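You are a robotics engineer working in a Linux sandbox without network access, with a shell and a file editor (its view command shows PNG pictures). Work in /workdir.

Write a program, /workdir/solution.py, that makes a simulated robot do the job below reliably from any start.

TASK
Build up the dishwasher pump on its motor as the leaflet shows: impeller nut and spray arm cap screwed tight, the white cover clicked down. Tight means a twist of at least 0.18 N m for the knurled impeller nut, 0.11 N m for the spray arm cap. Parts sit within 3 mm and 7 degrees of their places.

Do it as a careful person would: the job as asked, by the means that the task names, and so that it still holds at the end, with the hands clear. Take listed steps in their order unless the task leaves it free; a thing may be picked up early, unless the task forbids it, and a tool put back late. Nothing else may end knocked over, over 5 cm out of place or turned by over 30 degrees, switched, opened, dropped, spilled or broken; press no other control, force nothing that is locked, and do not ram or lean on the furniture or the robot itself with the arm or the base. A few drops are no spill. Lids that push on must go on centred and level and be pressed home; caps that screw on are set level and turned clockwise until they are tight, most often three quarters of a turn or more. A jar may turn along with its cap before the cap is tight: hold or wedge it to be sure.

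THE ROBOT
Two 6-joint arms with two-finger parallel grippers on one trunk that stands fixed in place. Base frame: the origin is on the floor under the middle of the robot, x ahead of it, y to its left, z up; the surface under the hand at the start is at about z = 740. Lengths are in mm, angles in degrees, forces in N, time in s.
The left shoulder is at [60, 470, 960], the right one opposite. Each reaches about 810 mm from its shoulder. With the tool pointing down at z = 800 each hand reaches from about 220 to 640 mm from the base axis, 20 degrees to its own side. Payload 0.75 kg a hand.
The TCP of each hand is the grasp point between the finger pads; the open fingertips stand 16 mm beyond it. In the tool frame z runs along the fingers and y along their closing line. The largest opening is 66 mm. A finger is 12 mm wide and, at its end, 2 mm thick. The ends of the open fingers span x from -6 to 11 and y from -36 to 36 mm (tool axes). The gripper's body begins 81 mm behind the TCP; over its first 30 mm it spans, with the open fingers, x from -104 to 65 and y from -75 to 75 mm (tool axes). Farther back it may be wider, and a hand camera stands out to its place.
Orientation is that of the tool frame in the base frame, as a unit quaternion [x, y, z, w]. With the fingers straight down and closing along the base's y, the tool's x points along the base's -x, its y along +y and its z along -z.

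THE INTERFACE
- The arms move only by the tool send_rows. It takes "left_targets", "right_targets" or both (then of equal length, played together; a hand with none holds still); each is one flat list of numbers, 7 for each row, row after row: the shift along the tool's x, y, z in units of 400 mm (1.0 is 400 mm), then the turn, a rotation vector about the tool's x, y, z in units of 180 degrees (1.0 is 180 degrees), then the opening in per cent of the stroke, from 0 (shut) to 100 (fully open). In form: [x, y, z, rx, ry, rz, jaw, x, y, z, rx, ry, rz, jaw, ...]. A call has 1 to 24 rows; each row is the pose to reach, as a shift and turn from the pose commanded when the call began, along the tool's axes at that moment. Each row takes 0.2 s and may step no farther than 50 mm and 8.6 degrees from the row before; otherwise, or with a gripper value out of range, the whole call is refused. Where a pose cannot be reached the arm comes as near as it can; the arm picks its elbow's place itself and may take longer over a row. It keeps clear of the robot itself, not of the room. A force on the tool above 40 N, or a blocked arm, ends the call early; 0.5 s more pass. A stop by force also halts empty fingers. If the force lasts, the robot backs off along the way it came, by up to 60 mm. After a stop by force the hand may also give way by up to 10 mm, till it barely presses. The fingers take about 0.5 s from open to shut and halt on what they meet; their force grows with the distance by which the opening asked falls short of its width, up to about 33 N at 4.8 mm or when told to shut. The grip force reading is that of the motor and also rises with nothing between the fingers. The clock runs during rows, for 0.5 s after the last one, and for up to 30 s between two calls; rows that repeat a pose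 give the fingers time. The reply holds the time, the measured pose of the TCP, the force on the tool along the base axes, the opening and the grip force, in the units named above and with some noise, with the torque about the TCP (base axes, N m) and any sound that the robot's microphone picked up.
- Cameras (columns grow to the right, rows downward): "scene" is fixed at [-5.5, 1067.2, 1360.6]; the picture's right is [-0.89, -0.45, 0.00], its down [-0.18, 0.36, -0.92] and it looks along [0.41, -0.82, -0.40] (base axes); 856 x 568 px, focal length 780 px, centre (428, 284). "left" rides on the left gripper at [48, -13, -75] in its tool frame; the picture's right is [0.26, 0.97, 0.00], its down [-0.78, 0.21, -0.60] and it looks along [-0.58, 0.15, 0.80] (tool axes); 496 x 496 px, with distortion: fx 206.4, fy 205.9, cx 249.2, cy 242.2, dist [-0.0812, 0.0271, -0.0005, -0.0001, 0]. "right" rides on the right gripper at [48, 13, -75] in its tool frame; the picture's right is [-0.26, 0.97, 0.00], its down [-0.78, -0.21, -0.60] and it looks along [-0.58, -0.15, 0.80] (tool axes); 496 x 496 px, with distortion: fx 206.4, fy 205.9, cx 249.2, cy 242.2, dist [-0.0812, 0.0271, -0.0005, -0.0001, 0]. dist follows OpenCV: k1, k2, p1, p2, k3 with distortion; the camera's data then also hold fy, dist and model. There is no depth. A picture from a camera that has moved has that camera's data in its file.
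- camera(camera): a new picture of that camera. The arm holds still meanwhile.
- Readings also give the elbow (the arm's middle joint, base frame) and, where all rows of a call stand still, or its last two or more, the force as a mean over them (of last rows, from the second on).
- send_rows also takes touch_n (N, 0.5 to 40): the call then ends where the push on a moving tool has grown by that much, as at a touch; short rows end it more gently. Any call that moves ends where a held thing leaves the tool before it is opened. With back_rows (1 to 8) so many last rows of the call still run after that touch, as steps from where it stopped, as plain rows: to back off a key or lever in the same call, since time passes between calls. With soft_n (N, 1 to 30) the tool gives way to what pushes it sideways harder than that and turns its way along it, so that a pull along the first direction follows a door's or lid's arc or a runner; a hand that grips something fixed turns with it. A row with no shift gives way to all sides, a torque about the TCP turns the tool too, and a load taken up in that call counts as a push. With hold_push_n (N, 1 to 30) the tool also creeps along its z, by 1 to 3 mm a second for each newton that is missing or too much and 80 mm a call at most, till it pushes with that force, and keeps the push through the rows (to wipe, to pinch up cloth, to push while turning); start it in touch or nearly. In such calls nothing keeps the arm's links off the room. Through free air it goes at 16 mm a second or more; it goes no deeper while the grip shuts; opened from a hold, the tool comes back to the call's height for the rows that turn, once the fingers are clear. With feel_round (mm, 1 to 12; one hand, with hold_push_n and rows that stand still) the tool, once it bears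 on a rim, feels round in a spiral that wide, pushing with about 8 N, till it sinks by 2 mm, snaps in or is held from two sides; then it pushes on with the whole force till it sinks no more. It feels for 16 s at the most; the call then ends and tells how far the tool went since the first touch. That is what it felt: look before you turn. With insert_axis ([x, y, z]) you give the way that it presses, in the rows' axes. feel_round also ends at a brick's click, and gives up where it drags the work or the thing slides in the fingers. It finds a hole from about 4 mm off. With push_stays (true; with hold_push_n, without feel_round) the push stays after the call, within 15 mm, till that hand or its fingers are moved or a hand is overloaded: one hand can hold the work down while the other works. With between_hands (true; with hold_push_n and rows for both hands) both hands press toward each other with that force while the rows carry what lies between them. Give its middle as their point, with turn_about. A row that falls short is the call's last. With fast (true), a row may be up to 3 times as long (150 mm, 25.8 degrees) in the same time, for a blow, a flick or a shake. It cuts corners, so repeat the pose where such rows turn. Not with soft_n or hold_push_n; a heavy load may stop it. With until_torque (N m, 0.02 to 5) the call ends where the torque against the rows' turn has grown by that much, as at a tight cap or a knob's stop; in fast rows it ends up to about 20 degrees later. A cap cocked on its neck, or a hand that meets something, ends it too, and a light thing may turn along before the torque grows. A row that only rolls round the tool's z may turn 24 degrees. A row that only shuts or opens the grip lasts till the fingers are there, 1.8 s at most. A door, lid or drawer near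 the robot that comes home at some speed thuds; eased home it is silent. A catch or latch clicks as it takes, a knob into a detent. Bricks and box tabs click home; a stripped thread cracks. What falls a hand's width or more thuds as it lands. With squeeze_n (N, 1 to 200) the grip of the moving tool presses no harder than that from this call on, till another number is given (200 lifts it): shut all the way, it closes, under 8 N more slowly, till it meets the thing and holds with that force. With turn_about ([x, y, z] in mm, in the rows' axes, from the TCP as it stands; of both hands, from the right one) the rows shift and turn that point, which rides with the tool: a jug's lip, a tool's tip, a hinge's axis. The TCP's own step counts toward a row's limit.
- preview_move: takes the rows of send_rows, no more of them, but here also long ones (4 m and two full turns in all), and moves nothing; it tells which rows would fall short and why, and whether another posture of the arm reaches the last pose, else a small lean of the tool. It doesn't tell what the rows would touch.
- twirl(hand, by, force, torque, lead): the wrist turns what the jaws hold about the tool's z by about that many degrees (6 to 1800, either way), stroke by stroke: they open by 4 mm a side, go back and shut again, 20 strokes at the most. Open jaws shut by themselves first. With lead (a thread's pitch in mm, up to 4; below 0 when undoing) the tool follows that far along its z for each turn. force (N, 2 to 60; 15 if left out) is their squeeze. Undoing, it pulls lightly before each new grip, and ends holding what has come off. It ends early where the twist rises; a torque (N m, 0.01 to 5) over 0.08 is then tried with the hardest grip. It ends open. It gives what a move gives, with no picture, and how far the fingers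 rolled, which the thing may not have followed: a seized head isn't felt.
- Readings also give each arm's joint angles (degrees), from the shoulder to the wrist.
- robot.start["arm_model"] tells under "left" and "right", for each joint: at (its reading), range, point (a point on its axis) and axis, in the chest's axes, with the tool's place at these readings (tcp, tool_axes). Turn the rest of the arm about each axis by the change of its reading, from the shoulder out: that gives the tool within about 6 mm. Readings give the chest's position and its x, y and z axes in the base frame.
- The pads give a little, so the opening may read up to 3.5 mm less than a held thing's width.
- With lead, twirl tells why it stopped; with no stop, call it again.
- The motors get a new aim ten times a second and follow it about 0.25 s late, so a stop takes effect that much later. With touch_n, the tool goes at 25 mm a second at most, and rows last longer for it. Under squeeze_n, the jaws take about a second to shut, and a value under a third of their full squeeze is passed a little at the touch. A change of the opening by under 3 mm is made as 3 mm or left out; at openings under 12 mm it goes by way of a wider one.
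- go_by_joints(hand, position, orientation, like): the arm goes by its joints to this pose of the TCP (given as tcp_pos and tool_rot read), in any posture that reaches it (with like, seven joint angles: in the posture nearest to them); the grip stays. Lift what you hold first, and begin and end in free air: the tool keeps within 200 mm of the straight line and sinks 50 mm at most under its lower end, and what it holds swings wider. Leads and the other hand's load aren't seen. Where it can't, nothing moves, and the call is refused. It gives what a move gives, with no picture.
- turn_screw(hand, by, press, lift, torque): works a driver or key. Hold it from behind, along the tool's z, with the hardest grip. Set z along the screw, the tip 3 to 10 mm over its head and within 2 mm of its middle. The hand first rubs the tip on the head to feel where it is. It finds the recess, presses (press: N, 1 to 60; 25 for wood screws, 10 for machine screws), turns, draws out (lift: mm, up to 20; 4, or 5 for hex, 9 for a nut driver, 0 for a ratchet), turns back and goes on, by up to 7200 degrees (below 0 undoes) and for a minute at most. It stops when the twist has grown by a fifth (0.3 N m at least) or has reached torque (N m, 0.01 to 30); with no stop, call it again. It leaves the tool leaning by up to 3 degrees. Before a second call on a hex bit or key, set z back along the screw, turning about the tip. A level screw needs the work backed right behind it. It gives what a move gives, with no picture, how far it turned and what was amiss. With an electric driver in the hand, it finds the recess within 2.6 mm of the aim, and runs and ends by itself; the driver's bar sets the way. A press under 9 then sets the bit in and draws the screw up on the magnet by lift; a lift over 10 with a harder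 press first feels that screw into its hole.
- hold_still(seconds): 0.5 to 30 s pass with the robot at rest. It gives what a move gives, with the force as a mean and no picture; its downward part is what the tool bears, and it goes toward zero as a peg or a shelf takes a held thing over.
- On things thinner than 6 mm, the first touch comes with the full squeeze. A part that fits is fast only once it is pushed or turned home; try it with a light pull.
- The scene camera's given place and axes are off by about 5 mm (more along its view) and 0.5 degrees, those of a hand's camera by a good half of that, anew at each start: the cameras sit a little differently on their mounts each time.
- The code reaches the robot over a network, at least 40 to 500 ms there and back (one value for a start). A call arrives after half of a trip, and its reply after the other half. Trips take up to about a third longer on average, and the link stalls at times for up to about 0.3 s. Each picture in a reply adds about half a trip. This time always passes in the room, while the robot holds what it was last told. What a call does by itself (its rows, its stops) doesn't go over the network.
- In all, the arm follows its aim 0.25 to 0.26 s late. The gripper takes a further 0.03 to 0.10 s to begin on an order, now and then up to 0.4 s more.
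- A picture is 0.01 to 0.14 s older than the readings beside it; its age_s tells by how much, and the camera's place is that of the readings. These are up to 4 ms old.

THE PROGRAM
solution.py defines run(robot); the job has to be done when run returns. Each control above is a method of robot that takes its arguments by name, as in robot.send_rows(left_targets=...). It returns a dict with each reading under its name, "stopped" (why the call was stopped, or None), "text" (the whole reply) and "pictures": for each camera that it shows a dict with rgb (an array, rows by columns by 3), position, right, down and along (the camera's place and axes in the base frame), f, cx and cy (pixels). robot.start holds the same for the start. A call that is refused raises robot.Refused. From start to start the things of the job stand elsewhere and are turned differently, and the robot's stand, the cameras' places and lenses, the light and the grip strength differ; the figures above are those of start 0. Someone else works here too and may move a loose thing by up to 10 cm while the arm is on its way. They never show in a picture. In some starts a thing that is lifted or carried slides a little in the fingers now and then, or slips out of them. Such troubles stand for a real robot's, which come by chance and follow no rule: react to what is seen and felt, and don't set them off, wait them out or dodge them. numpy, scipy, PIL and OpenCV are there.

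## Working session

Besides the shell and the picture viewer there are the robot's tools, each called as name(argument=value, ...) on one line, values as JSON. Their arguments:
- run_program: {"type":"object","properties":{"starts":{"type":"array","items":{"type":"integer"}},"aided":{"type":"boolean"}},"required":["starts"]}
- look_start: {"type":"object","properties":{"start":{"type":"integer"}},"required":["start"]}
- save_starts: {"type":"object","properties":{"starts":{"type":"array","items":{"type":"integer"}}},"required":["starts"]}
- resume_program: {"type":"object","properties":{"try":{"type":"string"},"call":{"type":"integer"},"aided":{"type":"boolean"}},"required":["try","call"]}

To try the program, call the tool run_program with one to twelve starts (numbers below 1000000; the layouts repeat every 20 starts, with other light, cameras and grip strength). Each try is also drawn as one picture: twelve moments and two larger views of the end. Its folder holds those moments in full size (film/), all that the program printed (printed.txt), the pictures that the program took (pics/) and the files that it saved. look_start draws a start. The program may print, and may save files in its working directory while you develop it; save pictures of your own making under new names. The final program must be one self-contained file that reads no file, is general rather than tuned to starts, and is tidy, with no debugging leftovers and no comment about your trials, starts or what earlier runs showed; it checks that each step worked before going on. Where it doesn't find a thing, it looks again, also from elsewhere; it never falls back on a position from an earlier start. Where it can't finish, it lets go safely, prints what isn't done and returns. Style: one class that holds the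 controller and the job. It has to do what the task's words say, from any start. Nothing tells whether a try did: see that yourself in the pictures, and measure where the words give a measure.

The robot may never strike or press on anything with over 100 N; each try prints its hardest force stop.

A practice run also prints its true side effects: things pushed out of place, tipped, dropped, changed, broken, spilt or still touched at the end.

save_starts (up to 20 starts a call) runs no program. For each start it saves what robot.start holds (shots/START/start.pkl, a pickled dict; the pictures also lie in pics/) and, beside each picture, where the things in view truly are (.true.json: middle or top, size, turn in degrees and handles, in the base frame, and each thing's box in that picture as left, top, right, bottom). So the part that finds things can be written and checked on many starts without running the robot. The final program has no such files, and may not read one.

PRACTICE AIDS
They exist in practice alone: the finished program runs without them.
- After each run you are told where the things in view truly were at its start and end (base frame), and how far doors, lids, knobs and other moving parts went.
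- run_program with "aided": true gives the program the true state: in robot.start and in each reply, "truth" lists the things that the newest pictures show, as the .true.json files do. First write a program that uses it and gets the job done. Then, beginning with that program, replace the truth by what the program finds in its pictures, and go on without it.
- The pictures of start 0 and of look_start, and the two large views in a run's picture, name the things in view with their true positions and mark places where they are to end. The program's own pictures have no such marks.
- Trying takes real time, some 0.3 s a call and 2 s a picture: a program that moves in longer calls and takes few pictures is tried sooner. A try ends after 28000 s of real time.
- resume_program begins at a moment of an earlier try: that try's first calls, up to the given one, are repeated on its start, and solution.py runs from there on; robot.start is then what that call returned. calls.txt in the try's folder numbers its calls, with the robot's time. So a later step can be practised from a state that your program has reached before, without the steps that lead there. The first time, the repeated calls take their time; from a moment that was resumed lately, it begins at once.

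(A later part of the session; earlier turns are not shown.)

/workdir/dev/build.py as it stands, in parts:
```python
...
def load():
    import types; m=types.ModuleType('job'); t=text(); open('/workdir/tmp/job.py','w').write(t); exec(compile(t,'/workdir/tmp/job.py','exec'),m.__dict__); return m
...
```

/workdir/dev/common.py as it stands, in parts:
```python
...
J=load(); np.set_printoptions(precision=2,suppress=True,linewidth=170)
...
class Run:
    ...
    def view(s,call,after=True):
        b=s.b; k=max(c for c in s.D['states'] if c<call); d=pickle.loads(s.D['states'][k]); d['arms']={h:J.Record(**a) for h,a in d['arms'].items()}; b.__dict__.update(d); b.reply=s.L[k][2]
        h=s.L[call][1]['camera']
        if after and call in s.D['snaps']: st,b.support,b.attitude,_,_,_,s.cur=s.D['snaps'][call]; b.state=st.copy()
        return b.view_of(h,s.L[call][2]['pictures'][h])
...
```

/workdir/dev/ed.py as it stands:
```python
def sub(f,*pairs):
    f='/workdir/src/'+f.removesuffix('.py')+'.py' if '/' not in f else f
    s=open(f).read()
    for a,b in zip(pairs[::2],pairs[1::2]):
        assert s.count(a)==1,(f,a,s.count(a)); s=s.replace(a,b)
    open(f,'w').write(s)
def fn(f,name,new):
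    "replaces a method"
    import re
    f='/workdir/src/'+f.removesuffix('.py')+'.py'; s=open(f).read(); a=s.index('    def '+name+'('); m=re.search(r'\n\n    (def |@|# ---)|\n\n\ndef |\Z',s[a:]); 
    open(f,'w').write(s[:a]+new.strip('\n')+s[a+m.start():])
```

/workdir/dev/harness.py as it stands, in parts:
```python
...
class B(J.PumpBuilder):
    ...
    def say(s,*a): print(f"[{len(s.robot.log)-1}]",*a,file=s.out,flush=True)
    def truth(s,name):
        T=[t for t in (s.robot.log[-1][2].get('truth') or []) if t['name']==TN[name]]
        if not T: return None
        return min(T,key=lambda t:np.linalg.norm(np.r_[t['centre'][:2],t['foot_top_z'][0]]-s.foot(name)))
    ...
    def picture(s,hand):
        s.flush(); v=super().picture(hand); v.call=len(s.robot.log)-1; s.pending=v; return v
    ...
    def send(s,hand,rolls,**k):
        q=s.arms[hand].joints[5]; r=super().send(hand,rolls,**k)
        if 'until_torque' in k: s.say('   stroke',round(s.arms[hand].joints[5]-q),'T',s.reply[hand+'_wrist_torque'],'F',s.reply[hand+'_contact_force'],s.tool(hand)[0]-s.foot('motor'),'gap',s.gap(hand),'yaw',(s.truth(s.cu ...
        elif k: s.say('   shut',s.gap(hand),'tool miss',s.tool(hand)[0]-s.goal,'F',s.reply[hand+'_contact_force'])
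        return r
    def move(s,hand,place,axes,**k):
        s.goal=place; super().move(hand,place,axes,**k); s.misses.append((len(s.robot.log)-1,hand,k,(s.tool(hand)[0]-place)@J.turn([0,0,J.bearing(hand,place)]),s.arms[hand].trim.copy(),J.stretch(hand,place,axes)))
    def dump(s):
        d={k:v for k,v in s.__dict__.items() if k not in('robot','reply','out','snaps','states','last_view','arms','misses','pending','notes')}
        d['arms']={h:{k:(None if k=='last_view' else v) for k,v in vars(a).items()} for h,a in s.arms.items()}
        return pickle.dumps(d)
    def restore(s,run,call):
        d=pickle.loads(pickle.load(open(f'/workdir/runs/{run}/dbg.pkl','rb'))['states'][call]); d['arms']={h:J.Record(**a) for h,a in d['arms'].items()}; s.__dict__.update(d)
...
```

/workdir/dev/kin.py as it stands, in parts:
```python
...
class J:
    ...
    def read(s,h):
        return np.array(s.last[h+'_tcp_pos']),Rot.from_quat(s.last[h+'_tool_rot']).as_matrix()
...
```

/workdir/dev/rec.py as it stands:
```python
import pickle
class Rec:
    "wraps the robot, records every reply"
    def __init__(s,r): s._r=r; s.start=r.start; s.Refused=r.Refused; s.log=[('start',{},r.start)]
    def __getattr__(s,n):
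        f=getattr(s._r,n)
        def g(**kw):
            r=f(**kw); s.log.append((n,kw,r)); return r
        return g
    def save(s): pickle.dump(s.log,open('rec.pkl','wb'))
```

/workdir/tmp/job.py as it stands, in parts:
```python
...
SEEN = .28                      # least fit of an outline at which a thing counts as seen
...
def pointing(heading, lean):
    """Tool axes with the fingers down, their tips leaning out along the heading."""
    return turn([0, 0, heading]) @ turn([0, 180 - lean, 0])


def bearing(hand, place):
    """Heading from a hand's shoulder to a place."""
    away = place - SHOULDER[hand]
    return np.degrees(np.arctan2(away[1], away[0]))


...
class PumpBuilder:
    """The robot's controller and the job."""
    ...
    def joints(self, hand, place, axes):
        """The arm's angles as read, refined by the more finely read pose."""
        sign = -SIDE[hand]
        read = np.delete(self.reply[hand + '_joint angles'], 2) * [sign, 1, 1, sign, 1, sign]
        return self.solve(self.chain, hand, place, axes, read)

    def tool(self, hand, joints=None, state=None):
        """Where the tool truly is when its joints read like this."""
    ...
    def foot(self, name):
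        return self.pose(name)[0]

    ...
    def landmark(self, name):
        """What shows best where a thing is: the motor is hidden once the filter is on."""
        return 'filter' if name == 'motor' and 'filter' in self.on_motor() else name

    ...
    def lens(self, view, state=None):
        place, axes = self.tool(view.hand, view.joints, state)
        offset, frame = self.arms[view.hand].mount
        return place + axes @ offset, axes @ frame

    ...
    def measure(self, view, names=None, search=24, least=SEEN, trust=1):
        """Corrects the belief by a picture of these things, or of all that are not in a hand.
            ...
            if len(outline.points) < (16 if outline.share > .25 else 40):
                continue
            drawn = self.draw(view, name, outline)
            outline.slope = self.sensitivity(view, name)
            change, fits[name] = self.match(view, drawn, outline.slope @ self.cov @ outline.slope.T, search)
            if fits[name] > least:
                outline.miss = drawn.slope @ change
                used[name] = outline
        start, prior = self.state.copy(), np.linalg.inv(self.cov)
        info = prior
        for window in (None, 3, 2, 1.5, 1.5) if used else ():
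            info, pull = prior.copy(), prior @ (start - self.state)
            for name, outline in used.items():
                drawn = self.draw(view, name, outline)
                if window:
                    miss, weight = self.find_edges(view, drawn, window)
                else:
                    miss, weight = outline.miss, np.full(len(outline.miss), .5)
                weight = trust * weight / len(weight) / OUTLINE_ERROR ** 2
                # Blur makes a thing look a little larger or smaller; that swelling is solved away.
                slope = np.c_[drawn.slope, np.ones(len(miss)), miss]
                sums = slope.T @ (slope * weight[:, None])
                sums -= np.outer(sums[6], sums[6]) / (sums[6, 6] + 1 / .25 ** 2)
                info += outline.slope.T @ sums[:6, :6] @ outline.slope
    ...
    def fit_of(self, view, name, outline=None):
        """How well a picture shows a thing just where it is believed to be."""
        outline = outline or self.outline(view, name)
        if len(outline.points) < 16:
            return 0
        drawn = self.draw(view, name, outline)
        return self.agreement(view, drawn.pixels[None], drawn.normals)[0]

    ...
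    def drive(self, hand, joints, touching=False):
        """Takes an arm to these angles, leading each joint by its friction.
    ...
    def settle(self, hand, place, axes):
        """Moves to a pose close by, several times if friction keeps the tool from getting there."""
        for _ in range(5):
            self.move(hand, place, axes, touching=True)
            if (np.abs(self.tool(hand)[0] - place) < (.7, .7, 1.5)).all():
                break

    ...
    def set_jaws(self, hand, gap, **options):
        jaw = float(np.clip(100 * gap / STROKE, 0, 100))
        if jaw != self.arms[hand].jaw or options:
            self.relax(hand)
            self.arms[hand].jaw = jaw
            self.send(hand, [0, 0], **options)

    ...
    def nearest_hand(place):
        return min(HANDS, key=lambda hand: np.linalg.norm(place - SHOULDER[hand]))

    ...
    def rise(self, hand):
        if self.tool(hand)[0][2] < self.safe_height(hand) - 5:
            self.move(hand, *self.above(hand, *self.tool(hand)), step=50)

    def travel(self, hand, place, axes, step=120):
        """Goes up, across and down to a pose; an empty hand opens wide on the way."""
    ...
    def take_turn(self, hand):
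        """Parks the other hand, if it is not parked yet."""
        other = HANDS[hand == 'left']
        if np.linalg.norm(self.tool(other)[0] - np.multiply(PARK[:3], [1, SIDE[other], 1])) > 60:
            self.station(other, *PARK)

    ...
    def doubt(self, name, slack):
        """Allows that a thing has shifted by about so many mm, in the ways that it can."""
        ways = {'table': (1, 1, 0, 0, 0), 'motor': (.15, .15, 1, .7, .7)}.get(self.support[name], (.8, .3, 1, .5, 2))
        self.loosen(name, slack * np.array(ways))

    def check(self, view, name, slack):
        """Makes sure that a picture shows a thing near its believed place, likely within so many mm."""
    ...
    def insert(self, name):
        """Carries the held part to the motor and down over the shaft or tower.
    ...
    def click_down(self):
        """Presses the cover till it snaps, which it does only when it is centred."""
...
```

```bash
cd /workdir/dev && export OMP_NUM_THREADS=1 && cat build.py | head -30 && python3 - <<'E'
from ed import *
sub('c_vision','''        start, prior = self.state.copy(), np.linalg.inv(self.cov)
''','''        start, cov, prior = self.state, self.cov, np.linalg.inv(self.cov)
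''','''        for name, outline in used.items():
            fits[name] = self.fit_of(view, name, outline)
        return fits
''','''        joint = {name: self.fit_of(view, name, outline) for name, outline in used.items()}
        if len(used) > 1 and any(joint[name] < fits[name] - .2 for name in used):
            # The matches disagree, so each thing is sought where the clearer ones put it.
            self.state, self.cov = start, cov
            for name in sorted(used, key=lambda name: -(fits[name] - SEEN) * np.sqrt(len(used[name].points))):
                joint.update(self.measure(view, [name], search, least, trust))
        return {**fits, **joint}
''')
E
cat > t41.py <<'E'
"old vs new measure on recorded pictures near the motor, with the motor's belief disturbed"
from common import *
import glob,types,random
src=''.join(open(f).read() for f in sorted(glob.glob('/workdir/tmp/src_067/*.py'))); O=types.ModuleType('o'); exec(src,O.__dict__)
rng=np.random.default_rng(int(sys.argv[1])); out=[]
for run in sys.argv[2:]:
    R=Run(run); cs=[c for c in R.D['snaps'] if R.L[c][0]=='camera']
    for c in rng.permutation(cs)[:70]:
        v=R.view(c); b=R.b
        if 'motor' not in b.support or np.hypot(*(b.tool(v.hand)[0]-b.foot('motor'))[:2])>90: continue
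        mark=b.landmark('motor'); ref=b.fit_of(v,mark); rel=lambda:(b.foot('motor')-b.lens(v)[0])@b.lens(v)[1]; r0=rel()
        b.arms[v.hand].last_view=None
        b.state[b.slot['motor'][:2]]+=rng.normal(0,3,2); b.doubt('motor',4); S,C=b.state.copy(),b.cov.copy(); res=[]
        for M in (O.PumpBuilder.measure,J.PumpBuilder.measure):
            b.state,b.cov=S.copy(),C.copy(); b.arms[v.hand].last_view=None; M(b,v); res+=[b.fit_of(v,mark),np.linalg.norm(rel()-r0)]
        out.append(res)
        if max(res[1],res[3])>1.2: print(run,c,R.cur,mark,'ref %.2f  old %.2f %.1fmm  new %.2f %.1fmm'%(ref,*res),flush=True)
out=np.array(out); print(len(out),'bad old',(out[:,1]>1.2).sum(),'new',(out[:,3]>1.2).sum(),'changed',(np.abs(out[:,1]-out[:,3])>1e-6).sum())
E
(python3 t41.py 1 068_start150 068_start151 068_start152 068_start153 068_start154 068_start155 063_start100 063_start921 > ../tmp/a.txt 2>&1 &
python3 t41.py 2 068_start156 068_start157 068_start158 068_start159 068_start160 068_start163 063_start111 063_start119 > ../tmp/b.txt 2>&1; wait); cat ../tmp/a.txt ../tmp/b.txt
```

```text
import glob
def text(): return ''.join(open(f).read() for f in sorted(glob.glob('/workdir/src/*.py')))
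def load():
    import types; m=types.ModuleType('job'); t=text(); open('/workdir/tmp/job.py','w').write(t); exec(compile(t,'/workdir/tmp/job.py','exec'),m.__dict__); return m
TN={'motor':'dishwasher pump motor','seal':'shaft seal','green impeller':'green drain impeller','plate':'pump plate','washer':'brass washer','blue impeller':'blue wash impeller','nut':'knurled impeller nut','filter':'mesh filter','cover':'pump cover','lower ring':'red bearing ring','upper ring':'red bearing ring','spray arm':'spray arm','cap':'spray arm cap'}
068_start150 630 cover filter ref 0.75  old 0.74 5.1mm  new 0.74 5.1mm
068_start150 535 filter motor ref 0.48  old 0.44 4.9mm  new 0.46 0.0mm
068_start152 769 upper ring filter ref 0.73  old 0.30 3.0mm  new 0.74 0.3mm
068_start155 851 cap filter ref 0.76  old 0.34 1.9mm  new 0.76 0.1mm
063_start100 671 cover filter ref 0.75  old 0.72 1.9mm  new 0.72 1.9mm
063_start100 689 cover filter ref 0.81  old 0.37 2.5mm  new 0.78 0.2mm
063_start100 684 cover filter ref 0.81  old 0.42 3.4mm  new 0.77 0.2mm
063_start100 577 filter motor ref 0.54  old 0.18 1.8mm  new 0.18 1.8mm
063_start100 575 filter motor ref 0.63  old 0.37 4.4mm  new 0.37 4.4mm
419 bad old 9 new 4 changed 10
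068_start156 874 cap filter ref 0.75  old 0.26 3.0mm  new 0.75 0.0mm
068_start156 906 cap filter ref 0.77  old 0.33 4.4mm  new 0.77 0.1mm
068_start157 638 cover filter ref 0.34  old 0.37 0.9mm  new 0.76 3.4mm
068_start158 170 green impeller motor ref 0.71  old 0.37 3.1mm  new 0.71 0.1mm
068_start158 614 filter motor ref 0.45  old 0.42 5.0mm  new 0.42 0.3mm
068_start159 928 cap filter ref 0.76  old 0.25 3.8mm  new 0.76 0.2mm
068_start160 639 filter motor ref 0.47  old 0.23 1.0mm  new 0.40 1.6mm
068_start160 679 cover filter ref 0.27  old 0.72 4.6mm  new 0.72 4.6mm
068_start163 725 lower ring filter ref 0.79  old 0.27 4.1mm  new 0.79 0.1mm
068_start163 593 filter motor ref 0.50  old 0.26 2.0mm  new 0.26 2.0mm
068_start163 852 upper ring filter ref 0.75  old 0.37 2.8mm  new 0.74 0.2mm
063_start111 697 cover filter ref 0.83  old 0.18 2.6mm  new 0.82 0.1mm
063_start119 568 cover filter ref 0.78  old 0.34 4.0mm  new 0.79 0.1mm
416 bad old 11 new 4 changed 22
```

```bash
cd /workdir; sed -n 800,804p runs/068_start154/calls.txt; cat > dev/popx.py <<'E'
"pop experiment: off-centre strokes to and fro at several squeezes"
from harness import *
import itertools
def make_job(run_,call,plan):
    def job(b):
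        b.restore(run_,call); name='cap'; b.cur=name; part=J.PARTS[name]; hand=b.nearest_hand(b.foot('motor')); arm=b.arms[hand]; heading=J.bearing(hand,b.foot('motor'))
        rng=np.random.default_rng(5); res={}
        def pose(above,roll): return np.r_[b.foot(name)[:2],J.TABLE+part.seat+part.grip+19.5+above],J.pointing(heading+roll,0)
        def setup():
            b.take_turn(hand); b.travel(hand,*pose(45,0)); b.check(b.picture(hand),'motor',4); b.set_jaws(hand,part.width+18); b.move(hand,*pose(8,0),step=20)
        setup(); turns=0; yaw=None
        for k,(sq,ecc,opt) in enumerate(plan):
            sign=1 if turns<2 else -1
            b.drive(hand,np.r_[arm.joints[:5],-140*sign])
            if k%4==0: b.doubt(name,1.5); b.check(b.picture(hand),'motor',1)
            p,ax=pose(0,140*sign); a=rng.uniform(0,6.3); aim=p+ecc*np.array([np.cos(a),np.sin(a),0])
            b.settle(hand,aim,ax); b.set_jaws(hand,0,squeeze_n=sq); miss=b.tool(hand)[0]-p; g=b.gap(hand); gf=b.reply[hand+'_grasp_force']; c0=b.clicked
            y0=(b.truth(name) or {}).get('yaw')
            pl,ax=b.tool(hand); b.move(hand,pl-2.5*J.UP,ax,touching=True)
            st=b.send(hand,np.arange(1,25)*12*sign,until_torque=.07,**opt); T=b.reply[hand+'_wrist_torque']
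            b.set_jaws(hand,part.width+18); t=b.truth(name) or {}; y1=t.get('yaw'); turns+=sign
            b.say('EXP',sq,ecc,opt,'sign',sign,'miss',miss,'e %.1f'%np.hypot(*miss[:2]),'gap',g,gf,'dyaw',None if None in(y0,y1) else (-sign*(y1-y0))%360,t.get('foot_top_z'),'stop' if st else '','' if b.clicked else 'POP' if c0 else 'POPSHUT')
            res.setdefault((sq,ecc,str(opt)),[]).append(0 if b.clicked else 1)
            if not b.clicked:
                b.rise(hand); b.drive(hand,np.r_[arm.joints[:5],0]); b.click_down(); b.cur=name; setup()
        print(res)
    return job
E
cat > solution.py <<'E'
import sys; sys.path.insert(0,'/workdir/dev'); import harness, popx
def run(robot): harness.run(robot,popx.make_job('068_start154',803,[(s,1.5,{}) for _ in range(12) for s in (3,1.5,1.5,3)]),803)
E
```

```text
800 893.6 s go_by_joints
801 894.7 s go_by_joints
802 895.7 s go_by_joints
803 897.1 s send_rows
804 897.4 s camera
```

resume_program(try="068_start154", call=803, aided=true)

```text
start 154: the program ran to its end; ended at 1771 s after 547 calls; force stops 0; side effects: none; picture: runs/069_start154/film.png
truly, at the start (base frame, mm): dishwasher pump motor middle [544.0, 40.0, 801.0], turned 69.0 degrees; shaft seal middle [371.0, 220.0, 748.0], turned -89.0 degrees; green drain impeller middle [380.0, 300.0, 758.0], turned -89.0 degrees; pump plate middle [394.0, 411.0, 750.0], turned -89.0 degrees; brass washer middle [441.0, 221.0, 748.0], turned -89.0 degrees; blue wash impeller middle [525.0, 252.0, 754.0], turned -89.0 degrees; mesh filter middle [550.0, 371.0, 766.0], turned 93.0 degrees; red bearing ring middle [420.0, -149.0, 748.0], turned -88.0 degrees; red bearing ring middle [426.0, -262.0, 748.0], turned 119.0 degrees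; spray arm middle [443.0, -361.0, 753.0], turned 169.0 degrees; knurled impeller nut middle [605.0, 253.0, 750.0], turned -89.0 degrees; pump cover middle [531.0, -185.0, 795.0], turned -88.0 degrees; spray arm cap middle [342.0, -191.0, 757.0], turned -88.0 degrees; spray arm tray middle [453.0, -248.0, 746.0], turned -88.0 degrees; wide pump tray middle [484.0, 337.0, 746.0], turned -89.0 degrees
truly, at the end (base frame, mm): dishwasher pump motor middle [350.0, 16.0, 801.0], turned 95.0 degrees; mesh filter middle [350.0, 15.0, 809.0], turned 49.0 degrees; red bearing ring middle [350.0, 16.0, 902.0], turned 104.0 degrees; spray arm middle [350.0, 16.0, 889.0], turned 6.0 degrees; pump cover middle [350.0, 16.0, 865.0], turned 103.0 degrees; spray arm cap middle [350.0, 16.0, 921.0], turned 78.0 degrees; spray arm tray middle [452.0, -248.0, 746.0], turned -88.0 degrees; ginger tin middle [435.0, -685.0, 778.0], turned -95.0 degrees; wide pump tray middle [484.0, 337.0, 746.0], turned -89.0 degrees; nutmeg tin middle [515.0, -685.0, 778.0], turned -84.0 degrees; pump leaflet middle [770.0, 48.0, 873.0], turned -90.0 degrees
{(3, 1.5, '{}'): [0, 0, 0, 0, 0, 0, 0, 0, 0, 0, 0, 0, 0, 0, 0, 0, 0, 0, 0, 0, 0, 0, 0, 0], (1.5, 1.5, '{}'): [0, 0, 0, 0, 1, 0, 0, 0, 0, 0, 0, 0, 1, 0, 0, 0, 0, 0, 0, 0, 0, 0, 0, 0]}
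calls 1351 clock 1770.5 cpu 7
```

```bash
cd /workdir; grep -E "EXP|pop|snap" runs/069_start154/trace.txt | sed 's/EXP //; s/ 1.5 {}//; s/sign //' | cut -c1-130
```

```text
[825] 3 1 miss [ 0.  -2.2  0.4] e 2.2 gap 38.9 3.4 dyaw 296.0 [911.0, 938.0]  
[835] 1.5 1 miss [-0.5 -2.6  0.7] e 2.6 gap 39.2 3.6 dyaw 303.0 [910.0, 937.0]  
[844] 1.5 -1 miss [-0.7  0.6  1.7] e 0.9 gap 39.5 2.7 dyaw 286.0 [911.0, 938.0]  
[853] 3 1 miss [-0.1  1.5  0.2] e 1.5 gap 38.6 4.0 dyaw 285.0 [910.0, 937.0]  
[863] 3 -1 miss [ 1.7 -0.2  0.8] e 1.8 gap 38.9 2.9 dyaw 294.0 [911.0, 938.0]  
[872] 1.5 1 miss [-1.1  0.2  0.2] e 1.1 gap 39.2 2.6 dyaw 291.0 [910.0, 937.0]  
[881] 1.5 -1 miss [-1.4  1.  -0.3] e 1.7 gap 38.9 2.9 dyaw 288.0 [911.0, 938.0]  
[889] 3 1 miss [-1.  -0.4  0.5] e 1.1 gap 38.9 4.4 dyaw 291.0 [910.0, 937.0]  
[899] 3 -1 miss [ 0.8  0.4 -1. ] e 0.9 gap 38.6 3.8 dyaw 291.0 [911.0, 938.0]  
[905]   STOP stopped in row 24 (left hand): the held thing left the tool; the commanded pose is now the measured one ['heard: pop'
[907] 1.5 1 miss [-0.8 -1.4  0.2] e 1.6 gap 39.2 3.3 dyaw 258.0 [911.0, 941.0] stop POP
[984]   STOP  ['heard: snap']
[1003] 1.5 -1 miss [-1.4 -1.  -5.6] e 1.7 gap 38.6 1.8 dyaw 5.0 [911.0, 938.0] stop 
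[1012] 3 1 miss [0.8 1.2 0.2] e 1.4 gap 38.9 3.7 dyaw 287.0 [909.0, 936.0]  
[1021] 3 -1 miss [-1.6  0.   0.7] e 1.6 gap 39.8 2.4 dyaw 284.0 [911.0, 938.0]  
[1029] 1.5 1 miss [-0.3 -0.6  0.2] e 0.7 gap 40.3 1.7 dyaw 282.0 [909.0, 936.0]  
[1037] 1.5 -1 miss [ 2.  -1.3 -0.7] e 2.4 gap 38.9 1.4 dyaw 22.0 [909.0, 936.0] stop 
[1046] 3 1 miss [-1.1 -2.3  0.2] e 2.5 gap 38.9 4.3 dyaw 295.0 [908.0, 935.0]  
[1055] 3 -1 miss [-1.7  0.6  1.3] e 1.8 gap 39.2 3.3 dyaw 289.0 [909.0, 936.0]  
[1063] 1.5 1 miss [-2.  -0.6  0.4] e 2.1 gap 38.6 1.4 dyaw 287.0 [908.0, 935.0]  
[1071] 1.5 -1 miss [ 0.7 -0.5  0.2] e 0.8 gap 39.2 1.2 dyaw 23.0 [908.0, 935.0] stop 
[1079] 3 1 miss [-1.8 -0.1  0.3] e 1.8 gap 39.8 1.9 dyaw 127.0 [907.0, 934.0] stop 
[1089] 3 -1 miss [-0.8  0.5 -1.9] e 0.9 gap 39.8 3.9 dyaw 7.0 [907.0, 934.0] stop 
[1097] 1.5 1 miss [-1.7 -0.8  1.5] e 1.9 gap 39.2 3.8 dyaw 10.0 [907.0, 934.0] stop 
[1105] 1.5 -1 miss [ 1.5 -0.1  0.4] e 1.5 gap 39.2 2.2 dyaw 2.0 [907.0, 934.0] stop 
[1113] 3 1 miss [-1.6 -0.9  0.2] e 1.9 gap 38.6 5.0 dyaw 9.0 [907.0, 934.0] stop 
[1124] 3 -1 miss [ 0.9 -0.   0.1] e 0.9 gap 38.6 3.6 dyaw 3.0 [907.0, 934.0] stop 
[1128]   STOP  ['heard: pop']
[1132] 1.5 1 miss [-0.6 -1.8 -1.1] e 1.9 gap 38.6 3.5 dyaw 74.0 [908.0, 935.0] stop POPSHUT
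[1155]   STOP  ['heard: snap']
[1174] 1.5 -1 miss [-1.5 -0.4 -0.9] e 1.5 gap 39.5 3.7 dyaw 359.0 [907.0, 934.0] stop 
[1182] 3 1 miss [-0.9 -2.8 -0. ] e 3.0 gap 39.5 3.5 dyaw 1.0 [907.0, 934.0] stop 
[1191] 3 -1 miss [ 2.4 -0.4  0.8] e 2.5 gap 38.9 3.5 dyaw 1.0 [907.0, 934.0] stop 
[1199] 1.5 1 miss [-0.7 -0.9  1.7] e 1.2 gap 39.5 1.7 dyaw 1.0 [907.0, 934.0] stop 
[1207] 1.5 -1 miss [ 1.4 -0.1 -0.3] e 1.4 gap 39.2 4.3 dyaw 358.0 [907.0, 934.0] stop 
[1215] 3 1 miss [-0.7 -1.2  0.3] e 1.4 gap 38.9 3.2 dyaw 0.0 [907.0, 934.0] stop 
[1224] 3 -1 miss [-0.7  0.8  0.7] e 1.1 gap 39.8 3.8 dyaw 0.0 [907.0, 934.0] stop 
[1232] 1.5 1 miss [-1.1 -0.1  1.9] e 1.1 gap 39.2 2.2 dyaw 357.0 [907.0, 934.0] stop 
[1240] 1.5 -1 miss [-0.4  1.   0.9] e 1.0 gap 39.8 1.2 dyaw 5.0 [907.0, 934.0] stop 
[1248] 3 1 miss [-1.   0.4 -0.7] e 1.1 gap 39.8 3.5 dyaw 1.0 [907.0, 934.0] stop 
[1257] 3 -1 miss [ 1.7 -0.  -0.6] e 1.7 gap 38.9 3.5 dyaw 2.0 [907.0, 934.0] stop 
[1265] 1.5 1 miss [-1.4  1.1  0.5] e 1.8 gap 39.8 1.2 dyaw 4.0 [907.0, 934.0] stop 
[1273] 1.5 -1 miss [ 0.7  0.3 -0.9] e 0.8 gap 39.2 3.3 dyaw 0.0 [907.0, 934.0] stop 
[1281] 3 1 miss [-1.5 -2.3  1.3] e 2.8 gap 39.2 3.5 dyaw 1.0 [907.0, 934.0] stop 
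[1290] 3 -1 miss [-0.8  0.7  1.3] e 1.1 gap 39.5 3.3 dyaw 3.0 [907.0, 934.0] stop 
[1298] 1.5 1 miss [-1.5 -3.2  0.7] e 3.5 gap 38.9 1.9 dyaw 0.0 [907.0, 934.0] stop 
[1306] 1.5 -1 miss [0.2 0.5 0.7] e 0.6 gap 39.2 0.9 dyaw 1.0 [907.0, 934.0] stop 
[1314] 3 1 miss [-1.   1.2  1.3] e 1.6 gap 39.8 3.8 dyaw 359.0 [907.0, 934.0] stop 
[1323] 3 -1 miss [ 2.4 -0.3  0.6] e 2.4 gap 38.6 3.9 dyaw 0.0 [907.0, 934.0] stop 
[1334] 1.5 1 miss [-1.5 -0.2 -0.5] e 1.5 gap 39.8 2.8 dyaw 6.0 [907.0, 934.0] stop 
[1342] 1.5 -1 miss [0.6 0.2 5.8] e 0.7 gap 37.8 2.4 dyaw 1.0 [907.0, 934.0] stop 
[1350] 3 1 miss [-1.2  1.3 -1.2] e 1.8 gap 39.5 3.5 dyaw 0.0 [907.0, 934.0] stop 
```

```bash
cd /workdir/dev && export OMP_NUM_THREADS=1 && cat > t42.py <<'E'
import pickle,sys,numpy as np
from scipy.spatial.transform import Rotation as Ro
np.set_printoptions(precision=2,suppress=True,linewidth=200)
def show(run,a,b,h='left'):
    L=pickle.load(open(f'/workdir/runs/{run}/rec.pkl','rb')); print(run)
    for i in range(a,b+1):
        c,k,r=L[i]
        if c=='camera': continue
        T={t['name']:t for t in r.get('truth') or []}; f=lambda n:(T[n]['centre'],T[n]['foot_top_z'][0],T[n]['tilt'],T[n]['yaw']) if n in T else None
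        print(i,c[:4],k.get('squeeze_n',''),np.array(r[h+'_tcp_pos']),'q6',r[h+'_joint angles'][-1],'F',r[h+'_contact_force'],'T',r[h+'_wrist_torque'],r[h+'_finger_gap'],r[h+'_grasp_force'],'cap',f('spray arm cap'),'cov',f('pump cover'),'POP' if 'pop' in r['text'].partition('heard')[2] else '')
show('069_start154',901,907); show('069_start154',1125,1129); show('068_start154',830,837); show('068_start159',934,940)
E
python3 t42.py | sed 's/\.0\b//g; s/, /,/g' | cut -c1-215
```

```text
069_start154
901 go_b  [354.6  12.9 931. ] q6 140.7 F [-3.6,5.8,-0.9] T [-0.06,-0.06,0] 57.4 0 cap ([350,16,925],911,0,-16) cov ([350,16,865],814,0,-60) 
902 go_b  [354.8  12.9 931.1] q6 140.7 F [2.2,-3.8,0.4] T [0.06,0.06,0] 57.4 0 cap ([350,16,925],911,0,-16) cov ([350,16,865],814,0,-60) 
903 send 1.5 [351.9  11.7 931.1] q6 140.6 F [-3.8,1.1,0.6] T [-0.01,-0.05,0.03] 39.2 3.3 cap ([350,16,925],911,0,-13) cov ([350,16,865],814,0,-60) 
904 go_b  [351.6  11.3 930.3] q6 140.6 F [1,-3.2,4.6] T [0.09,0.05,-0.01] 39.2 3.4 cap ([350,16,925],911,0,-13) cov ([350,16,865],814,0,-60) 
905 send  [351.8  12.4 926.3] q6 -147.2 F [-0.8,0.3,0.8] T [-0.05,-0.05,0.05] 34.7 7 cap ([339,19,926],911,4,89) cov ([343,18,867],813,4,175) POP
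906 go_b  [351.8  12.4 926.3] q6 -147.2 F [-1.3,1.2,-0.9] T [0.03,-0.03,-0.01] 35 3.9 cap ([339,19,926],911,4,89) cov ([343,18,867],813,4,175) 
907 send  [351.9  12.3 926.5] q6 -147.2 F [-0.3,0.5,-0.6] T [0.04,0.05,0] 58 0 cap ([338,19,926],911,4,89) cov ([343,18,867],813,4,175) 
069_start154
1125 go_b  [355.7  12.9 928.8] q6 140.1 F [-0.2,1.1,-1.4] T [-0.02,0.01,0.02] 57.4 0 cap ([350,15,921],907,0,153) cov ([350,15,865],814,0,176) 
1126 go_b  [354.1  12.6 930.5] q6 140.7 F [-4.1,6.1,-2] T [-0.05,-0.05,-0.01] 57.4 0 cap ([350,15,921],907,0,153) cov ([350,15,865],814,0,176) 
1127 go_b  [354.2  12.3 930.1] q6 140.8 F [0.6,-2.7,0.1] T [-0.02,0,0.02] 57.4 0.1 cap ([350,15,921],907,0,153) cov ([350,15,865],814,0,176) 
1128 send 1.5 [352.9  11.4 929.4] q6 140.7 F [-0.5,-0.6,-0.1] T [-0.08,-0.04,-0.01] 38.6 3.5 cap ([351,15,920],907,0,153) cov ([351,15,865],814,0,177) POP
1129 go_b  [352.6  11.  925.7] q6 140.7 F [-1.1,1.3,0.4] T [-0.07,-0.05,0.01] 38.6 1.9 cap ([351,15,920],907,0,153) cov ([351,15,865],814,0,177) 
068_start154
830 go_b  [352.3  13.3 932.8] q6 140.9 F [-0.5,0.4,-2.3] T [-0.07,0.03,0.01] 57.7 0 cap ([350,16,925],911,0,-7) cov ([350,16,865],814,0,-60) 
831 go_b  [351.8  12.9 931.8] q6 141 F [-0.9,0.5,0.8] T [-0.03,0,0.04] 57.7 0 cap ([350,16,925],911,0,-7) cov ([350,16,865],814,0,-60) 
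832 go_b  [351.8  12.9 931.3] q6 141 F [-1.4,1.5,-0.6] T [-0.05,0,0.01] 57.7 0 cap ([350,16,925],911,0,-7) cov ([350,16,865],814,0,-60) 
833 send 3 [351.4  12.8 931.5] q6 141 F [0,-0.9,0.4] T [-0.01,-0.05,0.02] 39.8 2.9 cap ([350,16,925],911,0,-7) cov ([350,16,865],814,0,-60) 
834 go_b  [351.5  12.6 929.5] q6 141 F [0,-3.2,5.7] T [0.12,0.09,-0.02] 39.8 2.8 cap ([350,16,925],911,0,-7) cov ([350,16,865],814,0,-60) 
835 send  [351.9  14.7 925. ] q6 -146.3 F [0.1,1.8,0.2] T [-0.05,-0.02,0.03] 38.6 3.1 cap ([348,17,926],912,1,80) cov ([349,17,867],815,1,-133) POP
836 go_b  [351.9  14.7 925. ] q6 -146.5 F [-0.2,0.6,-1.2] T [0,0.01,0] 38.6 2.7 cap ([348,17,926],912,1,80) cov ([349,17,867],815,1,-134) 
837 send  [352.   14.6 925.2] q6 -146.1 F [-0.2,1.1,-0.3] T [-0.01,0.01,0.02] 57.4 0.1 cap ([350,16,925],912,0,80) cov ([350,16,866],815,0,-134) 
068_start159
934 go_b  [347.   21.3 932.4] q6 138.4 F [1.6,-2.5,1.5] T [0.04,0.05,0.02] 57.5 0 cap ([346,19,922],908,0,155) cov ([346,19,865],814,0,-60) 
935 go_b  [347.3  21.4 932.3] q6 138.4 F [0,0.4,-1] T [-0.02,0.04,0] 57.5 0 cap ([346,19,922],908,0,155) cov ([346,19,865],814,0,-60) 
936 send 3 [346.   20.5 932.7] q6 138.4 F [-0.1,1.2,0.3] T [-0.03,-0.03,-0.03] 38.4 4.1 cap ([346,19,922],908,0,158) cov ([346,19,865],814,0,-60) 
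937 go_b  [345.8  20.1 929.3] q6 138.4 F [1.5,-2.1,6.3] T [0.12,0.1,0.03] 38.8 4.2 cap ([346,19,922],908,0,158) cov ([346,19,865],814,0,-60) 
938 send  [347.   22.8 926.8] q6 -111.1 F [1.9,-2.2,2.1] T [0.11,0.06,-0.06] 38.8 4.5 cap ([346,19,920],907,0,-88) cov ([346,19,865],814,0,-56) POP
939 go_b  [346.9  23.1 927. ] q6 -111 F [-0.5,-0.4,-1.9] T [0.05,0.04,0.03] 38.8 4.3 cap ([346,19,921],907,0,-88) cov ([346,19,865],814,0,-56) 
940 send  [347.1  23.1 927. ] q6 -111.1 F [0.1,-1.1,-0.3] T [0.01,0.07,-0.03] 57.5 0.1 cap ([346,19,920],907,0,-88) cov ([346,19,865],814,0,-56) 
```

```bash
cd /workdir/dev && export OMP_NUM_THREADS=1; cat > t43.py <<'E'
import pickle,sys,glob,numpy as np,os
np.set_printoptions(precision=1,suppress=True,linewidth=200)
cache='/workdir/tmp/strokes.pkl'; A=pickle.load(open(cache,'rb')) if os.path.exists(cache) else {}
for d in sorted(glob.glob('/workdir/runs/0[5-9]*/')):
    if d in A or d[14:17]<'053' or not os.path.exists(d+'rec.pkl'): continue
    L=pickle.load(open(d+'rec.pkl','rb')); A[d]=[]
    for i,(c,k,r) in enumerate(L):
        if c=='send_rows' and k.get('until_torque')==.07:
            h='left' if 'left_targets' in k else 'right'
            g=lambda j,key:np.array(L[j][2][h+key]); p=g(i-1,'_tcp_pos'); a=p[:2]-[60,470 if h=='left' else -470]; reach=np.linalg.norm(a); a/=reach; M=np.array([[a[0],a[1],0],[-a[1],a[0],0],[0,0,1]])
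            if L[i-1][0]!='go_by_joints': continue
            A[d].append(dict(i=i,h=h,reach=reach,roll=g(i,'_joint angles')[-1]-g(i-1,'_joint angles')[-1],cmd=M@(np.array(L[i-1][1]['position'])-p),push=M@(p-g(i-2,'_tcp_pos')),shut=M@(g(i-2,'_tcp_pos')-g(i-3,'_tcp_pos')),drift=M@(g(i,'_tcp_pos')-p),F0=M@g(i-1,'_contact_force'),F1=M@g(i,'_contact_force'),pop='pop' in r['text'].partition('heard')[2]))
    pickle.dump(A,open(cache,'wb'))
S=[dict(s,run=d[14:-1]) for d in A for s in A[d] if abs(s['roll'])>150]
for h in('left','right'):
    T=[s for s in S if s['h']==h and not s['pop'] and s['run'][:3]!='069']; print(h,len(T),'reach',np.percentile([s['reach'] for s in T],[10,50,90]))
    for k in('shut','push','cmd','drift','F0','F1'): X=np.array([s[k] for s in T]); print('  ',k,X.mean(0),X.std(0))
for s in S:
    if s['pop']: print(s['run'],s['i'],s['h'],round(s['reach']),round(s['roll']),*[f'{k}{s[k]}' for k in('shut','push','cmd','drift','F0','F1')])
E
time python3 t43.py
```

```text
left 107 reach [527.2 532.1 538.6]
   shut [ 0.  -0.   0.2] [0.4 0.7 0.5]
   push [ 0.3 -0.2 -2.4] [0.2 0.2 1.1]
   cmd [0.3 0.4 4.3] [0.2 0.3 2.1]
   drift [-0.5  1.2 -3.2] [0.6 1.2 1.1]
   F0 [ 2.  -0.2  5.2] [1.6 0.6 1. ]
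   F1 [ 1.1 -0.1  1.3] [2.4 0.7 1.7]
right 90 reach [487.9 533.5 541.8]
   shut [ 0.  -0.3  0.2] [0.4 0.9 0.6]
   push [ 0.3 -0.2 -2. ] [0.2 0.2 1.1]
   cmd [0.6 0.3 3.3] [0.3 0.2 2.5]
   drift [-0.3  0.9 -3.5] [0.6 1.1 1.1]
   F0 [ 0.6 -0.2  5.1] [1.6 0.6 1. ]
   F1 [ 0.8 -0.   1.1] [2.  0.7 1.6]
053_start78 959 right 487 287 shut[0.7 0.5 0.3] push[ 0.3 -0.2 -0.8] cmd[0.6 0.2 0.2] drift[-0.8  1.4 -4.4] F0[ 0.5 -0.9  4.1] F1[0.2 0.5 1.2]
054_start73 846 right 543 288 shut[ 0.1 -1.8  0. ] push[ 0.4 -0.6 -2.8] cmd[0.7 0.5 7. ] drift[-1.1  1.8 -0.9] F0[ 2.8 -0.1  3.2] F1[-4.4 -0.   0.3]
054_start74 879 left 534 -287 shut[-0.3 -0.4 -0.4] push[ 0.1 -0.1 -0.1] cmd[0.4 0.3 0.7] drift[-0.8  1.  -4.7] F0[ 0.8 -1.2  5.4] F1[-2.6  0.8 -0.1]
062_start921 909 left 530 -287 shut[-0.1 -0.4  0.1] push[ 0.3  0.  -1.1] cmd[ 0.2 -0.3  1.8] drift[-1.   1.6 -5.4] F0[ 0.  -0.4  5.7] F1[-3.2  1.1  0.8]
068_start154 835 left 542 -287 shut[-0.1 -0.4  0.2] push[ 0.2 -0.  -2. ] cmd[0.2 0.6 6.2] drift[-1.6  1.5 -4.5] F0[ 2.7 -1.7  5.7] F1[-1.5  1.1  0.2]
068_start159 938 left 533 -250 shut[ 0.1 -1.6  0.4] push[ 0.2 -0.4 -3.4] cmd[0.4 0.3 5.2] drift[-1.6  2.5 -2.5] F0[2.6 0.1 6.3] F1[2.9 0.4 2.1]
069_start154 905 left 544 -288 shut[-0.5 -3.1  0. ] push[ 0.2 -0.5 -0.8] cmd[0.5 0.9 6.8] drift[-0.8  0.8 -4. ] F0[ 3.2 -0.9  4.6] F1[-0.7 -0.5  0.8]
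real	0m16.928s
user	0m4.577s
sys	0m2.470s
```

```bash
cd /workdir/dev && export OMP_NUM_THREADS=1 && cat > t44.py <<'E'
import pickle,sys,glob,numpy as np,os
np.set_printoptions(precision=2,suppress=True,linewidth=200)
S=[]
for d in sorted(glob.glob('/workdir/runs/06[038]*/')):
    L=pickle.load(open(d+'rec.pkl','rb'))
    for i,(c,k,r) in enumerate(L):
        if i<3 or c=='camera': continue
        for h in('left','right'):
            g=lambda j,key:np.array(L[j][2][h+key])
            if L[i-1][0]=='camera': continue
            roll=g(i,'_joint angles')[-1]-g(i-1,'_joint angles')[-1]
            if abs(roll)<250: continue
            p=g(i-1,'_tcp_pos'); a=p[:2]-[60,470 if h=='left' else -470]; a/=np.linalg.norm(a); M=np.array([[a[0],a[1],0],[-a[1],a[0],0],[0,0,1]])
            kind='back' if c=='go_by_joints' else 'cap' if k['until_torque']==.07 else 'nut'
            S.append((kind,h,d,M@(g(i,'_tcp_pos')-p),np.delete(g(i,'_joint angles')-g(i-1,'_joint angles'),2)))
for kind in('back','nut','cap'):
    for h in('left','right'):
        T=[s for s in S if s[:2]==(kind,h)]; X=np.array([s[3] for s in T]); Q=np.array([s[4] for s in T])
        means={d:np.mean([s[3] for s in T if s[2]==d],0) for d in {s[2] for s in T}}
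        print(kind,h,len(T),X.mean(0),'sd',X.std(0),'within run',np.std([s[3]-means[s[2]] for s in T],0),'dq',Q.mean(0)[:5],Q.std(0)[:5])
E
time python3 t44.py
```

```text
back left 138 [0.28 0.   0.47] sd [0.37 0.28 0.44] within run [0.34 0.26 0.41] dq [-0.   -0.04 -0.03  0.03 -0.03] [0.03 0.05 0.1  0.09 0.16]
back right 143 [ 0.33 -0.25  0.54] sd [0.39 0.3  0.49] within run [0.38 0.29 0.4 ] dq [-0.   -0.04 -0.04 -0.1  -0.02] [0.03 0.05 0.11 0.1  0.16]
nut left 98 [ 0.03  1.42 -1.44] sd [0.25 0.86 0.37] within run [0.22 0.63 0.31] dq [-0.11 -0.01  0.31 -0.13 -0.42] [0.08 0.08 0.13 0.12 0.16]
nut right 98 [-0.09  0.76 -1.23] sd [0.22 1.01 0.21] within run [0.2  0.56 0.19] dq [ 0.06  0.02  0.2   0.09 -0.27] [0.1  0.08 0.13 0.12 0.16]
cap left 41 [-0.65  1.07 -3.26] sd [0.58 0.56 0.96] within run [0.36 0.41 0.65] dq [-0.07  0.15  0.36 -0.16 -0.25] [0.07 0.09 0.2  0.09 0.2 ]
cap right 45 [-0.18  0.68 -3.52] sd [0.58 0.96 1.26] within run [0.43 0.55 1.18] dq [ 0.03  0.22  0.29  0.11 -0.33] [0.09 0.11 0.21 0.15 0.28]
real	0m2.660s
user	0m1.994s
sys	0m0.602s
```

```bash
cd /workdir/dev && export OMP_NUM_THREADS=1 && cat > t45.py <<'E'
import pickle,sys,glob,numpy as np,os
np.set_printoptions(precision=1,suppress=True,linewidth=200)
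P=[]
for d in sorted(glob.glob(sys.argv[1] if len(sys.argv)>1 else '/workdir/runs/06[0358]*/')):
    L=pickle.load(open(d+'rec.pkl','rb')); S={'nut':[],'cap':[]}; pop=''
    for i,(c,k,r) in enumerate(L):
        if c!='send_rows' or 'until_torque' not in k: continue
        h='left' if 'left_targets' in k else 'right'; g=lambda j,key:np.array(L[j][2][h+key])
        if 'pop' in r['text'].partition('heard')[2]: pop+=' POP@%d'%len(S['cap'])
        if abs(g(i,'_joint angles')[-1]-g(i-1,'_joint angles')[-1])<240: continue
        p=g(i-1,'_tcp_pos'); a=p[:2]-[60,470 if h=='left' else -470]; a/=np.linalg.norm(a)
        S['cap' if k['until_torque']==.07 else 'nut'].append((g(i,'_tcp_pos')-p)[:2]@[-a[1],a[0]])
    if S['cap'] and S['nut']: print(d[14:-1],h[0],np.array(S['nut']),np.array(S['cap']),pop); P.append((np.mean(S['nut']),np.mean(S['cap'])))
P=np.array(P); print(P.mean(0),P.std(0),'corr %.2f'%np.corrcoef(P.T)[0,1],np.polyfit(*P.T,1))
E
python3 t45.py
```

```text
060_start904 l [0.8 2.1 0.7 2.1 2.2 2.5 2.5] [0.8 0.9 1.6] 
060_start908 l [2.  0.6 1.8 2.1 0.3 0.8 1.1] [0.3 1.5 1.4 5.7] 
060_start910 r [ 0.3 -0.4  0.1  0.6  0.4  0.2 -0.1] [-0.6  0.1 -1.3] 
060_start93 r [1.6 1.2 2.1 2.4 2.9 1.5 3.1] [1.6 1.8 1.9] 
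060_start932 r [-0.7  1.1  0.6  0.8  0.5  1.2  1.1] [0.1 0.1 0.6] 
060_start935 l [-0.2  0.4 -0.6  0.6  1.9  1.9  2.4] [1.1 1.3 0.5] 
060_start94 l [0.1 0.4 0.7 0.9 1.  0.  1.1] [-0.   0.5  0.2] 
063_start100 r [1.6 2.7 3.  2.6 2.6 2.7 2.9] [0.7 1.9 1.7 3.5] 
063_start102 r [-0.3  0.1  0.3  0.9  0.2 -0.   0.5] [0.  0.8 0.8 2.2] 
063_start105 r [ 0.7 -0.3  0.5  0.4  1.  -0.2  0.9] [1.1 1.4 0.9] 
063_start107 l [ 0.5  0.7  1.3 -0.2  0.6  1.   1.8] [0.6 1.8 0.7 5.5] 
063_start111 r [ 0.2 -0.3  0.8  0.5  0.6  0.  -0.1] [-0.1  0.3  0.1] 
063_start116 l [1.2 1.3 2.6 2.2 0.9 1.4 2.5] [0.8 2.  1.8 2. ] 
063_start119 l [1.1 1.3 1.4 2.  1.3 1.9 2.2] [0.2 1.  1.1] 
063_start921 l [0.5 1.3 2.1 2.1 2.4 2.2 1.9] [0.5 0.9 1.5] 
065_start1 l [ 0.   0.7  0.4 -0.3  0.3  0.8  1. ] [-0.1  3.7  1.1] 
065_start111 r [-0.3 -0.3 -0.3  0.4  0.8  0.6 -0.3] [-0.8 -0.6  0.2] 
065_start116 l [1.2 1.3 1.2 1.9 2.3 2.7 2.2] [1.2 0.7 0.8] 
065_start63 l [-1.1  0.1  0.7  1.1  0.2  0.6  1. ] [0.5 0.  0.5] 
068_start150 r [-0.1  0.3 -0.7  0.6  0.5  0.7  1.4] [ 0.1 -0.7 -0.4 -0.5] 
068_start151 r [0.8 1.1 2.3 1.2 2.7 1.9 2.5] [0.8 1.  1. ] 
068_start152 r [-0.6 -1.1  0.3 -0.2 -0.1 -1.2  0.9] [-0.5 -0.4  0.8] 
068_start153 r [-0.4 -0.8  0.3  0.5  0.1  1.3 -0.2] [-0.7 -0.3 -0.8  1.3] 
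068_start154 l [1.7 1.4 1.2 2.5 2.6 1.9 1.8] [1.2 1.5 1.7 1.9]  POP@1
068_start155 l [-0.3 -0.3 -0.2  1.1  0.1  0.1  0.3] [-0.1  0.5  0.9] 
068_start156 l [1.7 0.7 0.2 1.3 2.7 2.6 1. ] [1.  1.  1.4] 
068_start157 r [-0.1  0.4  1.6  1.7  0.2  1.3  1.5] [1.4 0.6 1.2] 
068_start158 r [-0.9  0.2 -0.1 -0.6  1.1 -0.1 -0.2] [0.1 1.3 2.1 3.3] 
068_start159 l [1.  1.9 1.8 2.6 2.9 2.2 2.3] [1.1 1.5 1.2 2.5]  POP@3
068_start160 r [1.  1.8 2.5 0.9 1.2 1.1 1.1] [0.4 1.5 1.1 1.7] 
068_start163 l [1.8 1.3 2.3 0.8 1.6 2.1 1.9] [0.9 1.5 1.2 2.4] 
[1.  0.9] [0.8 0.8] corr 0.61 [0.6 0.3]
```

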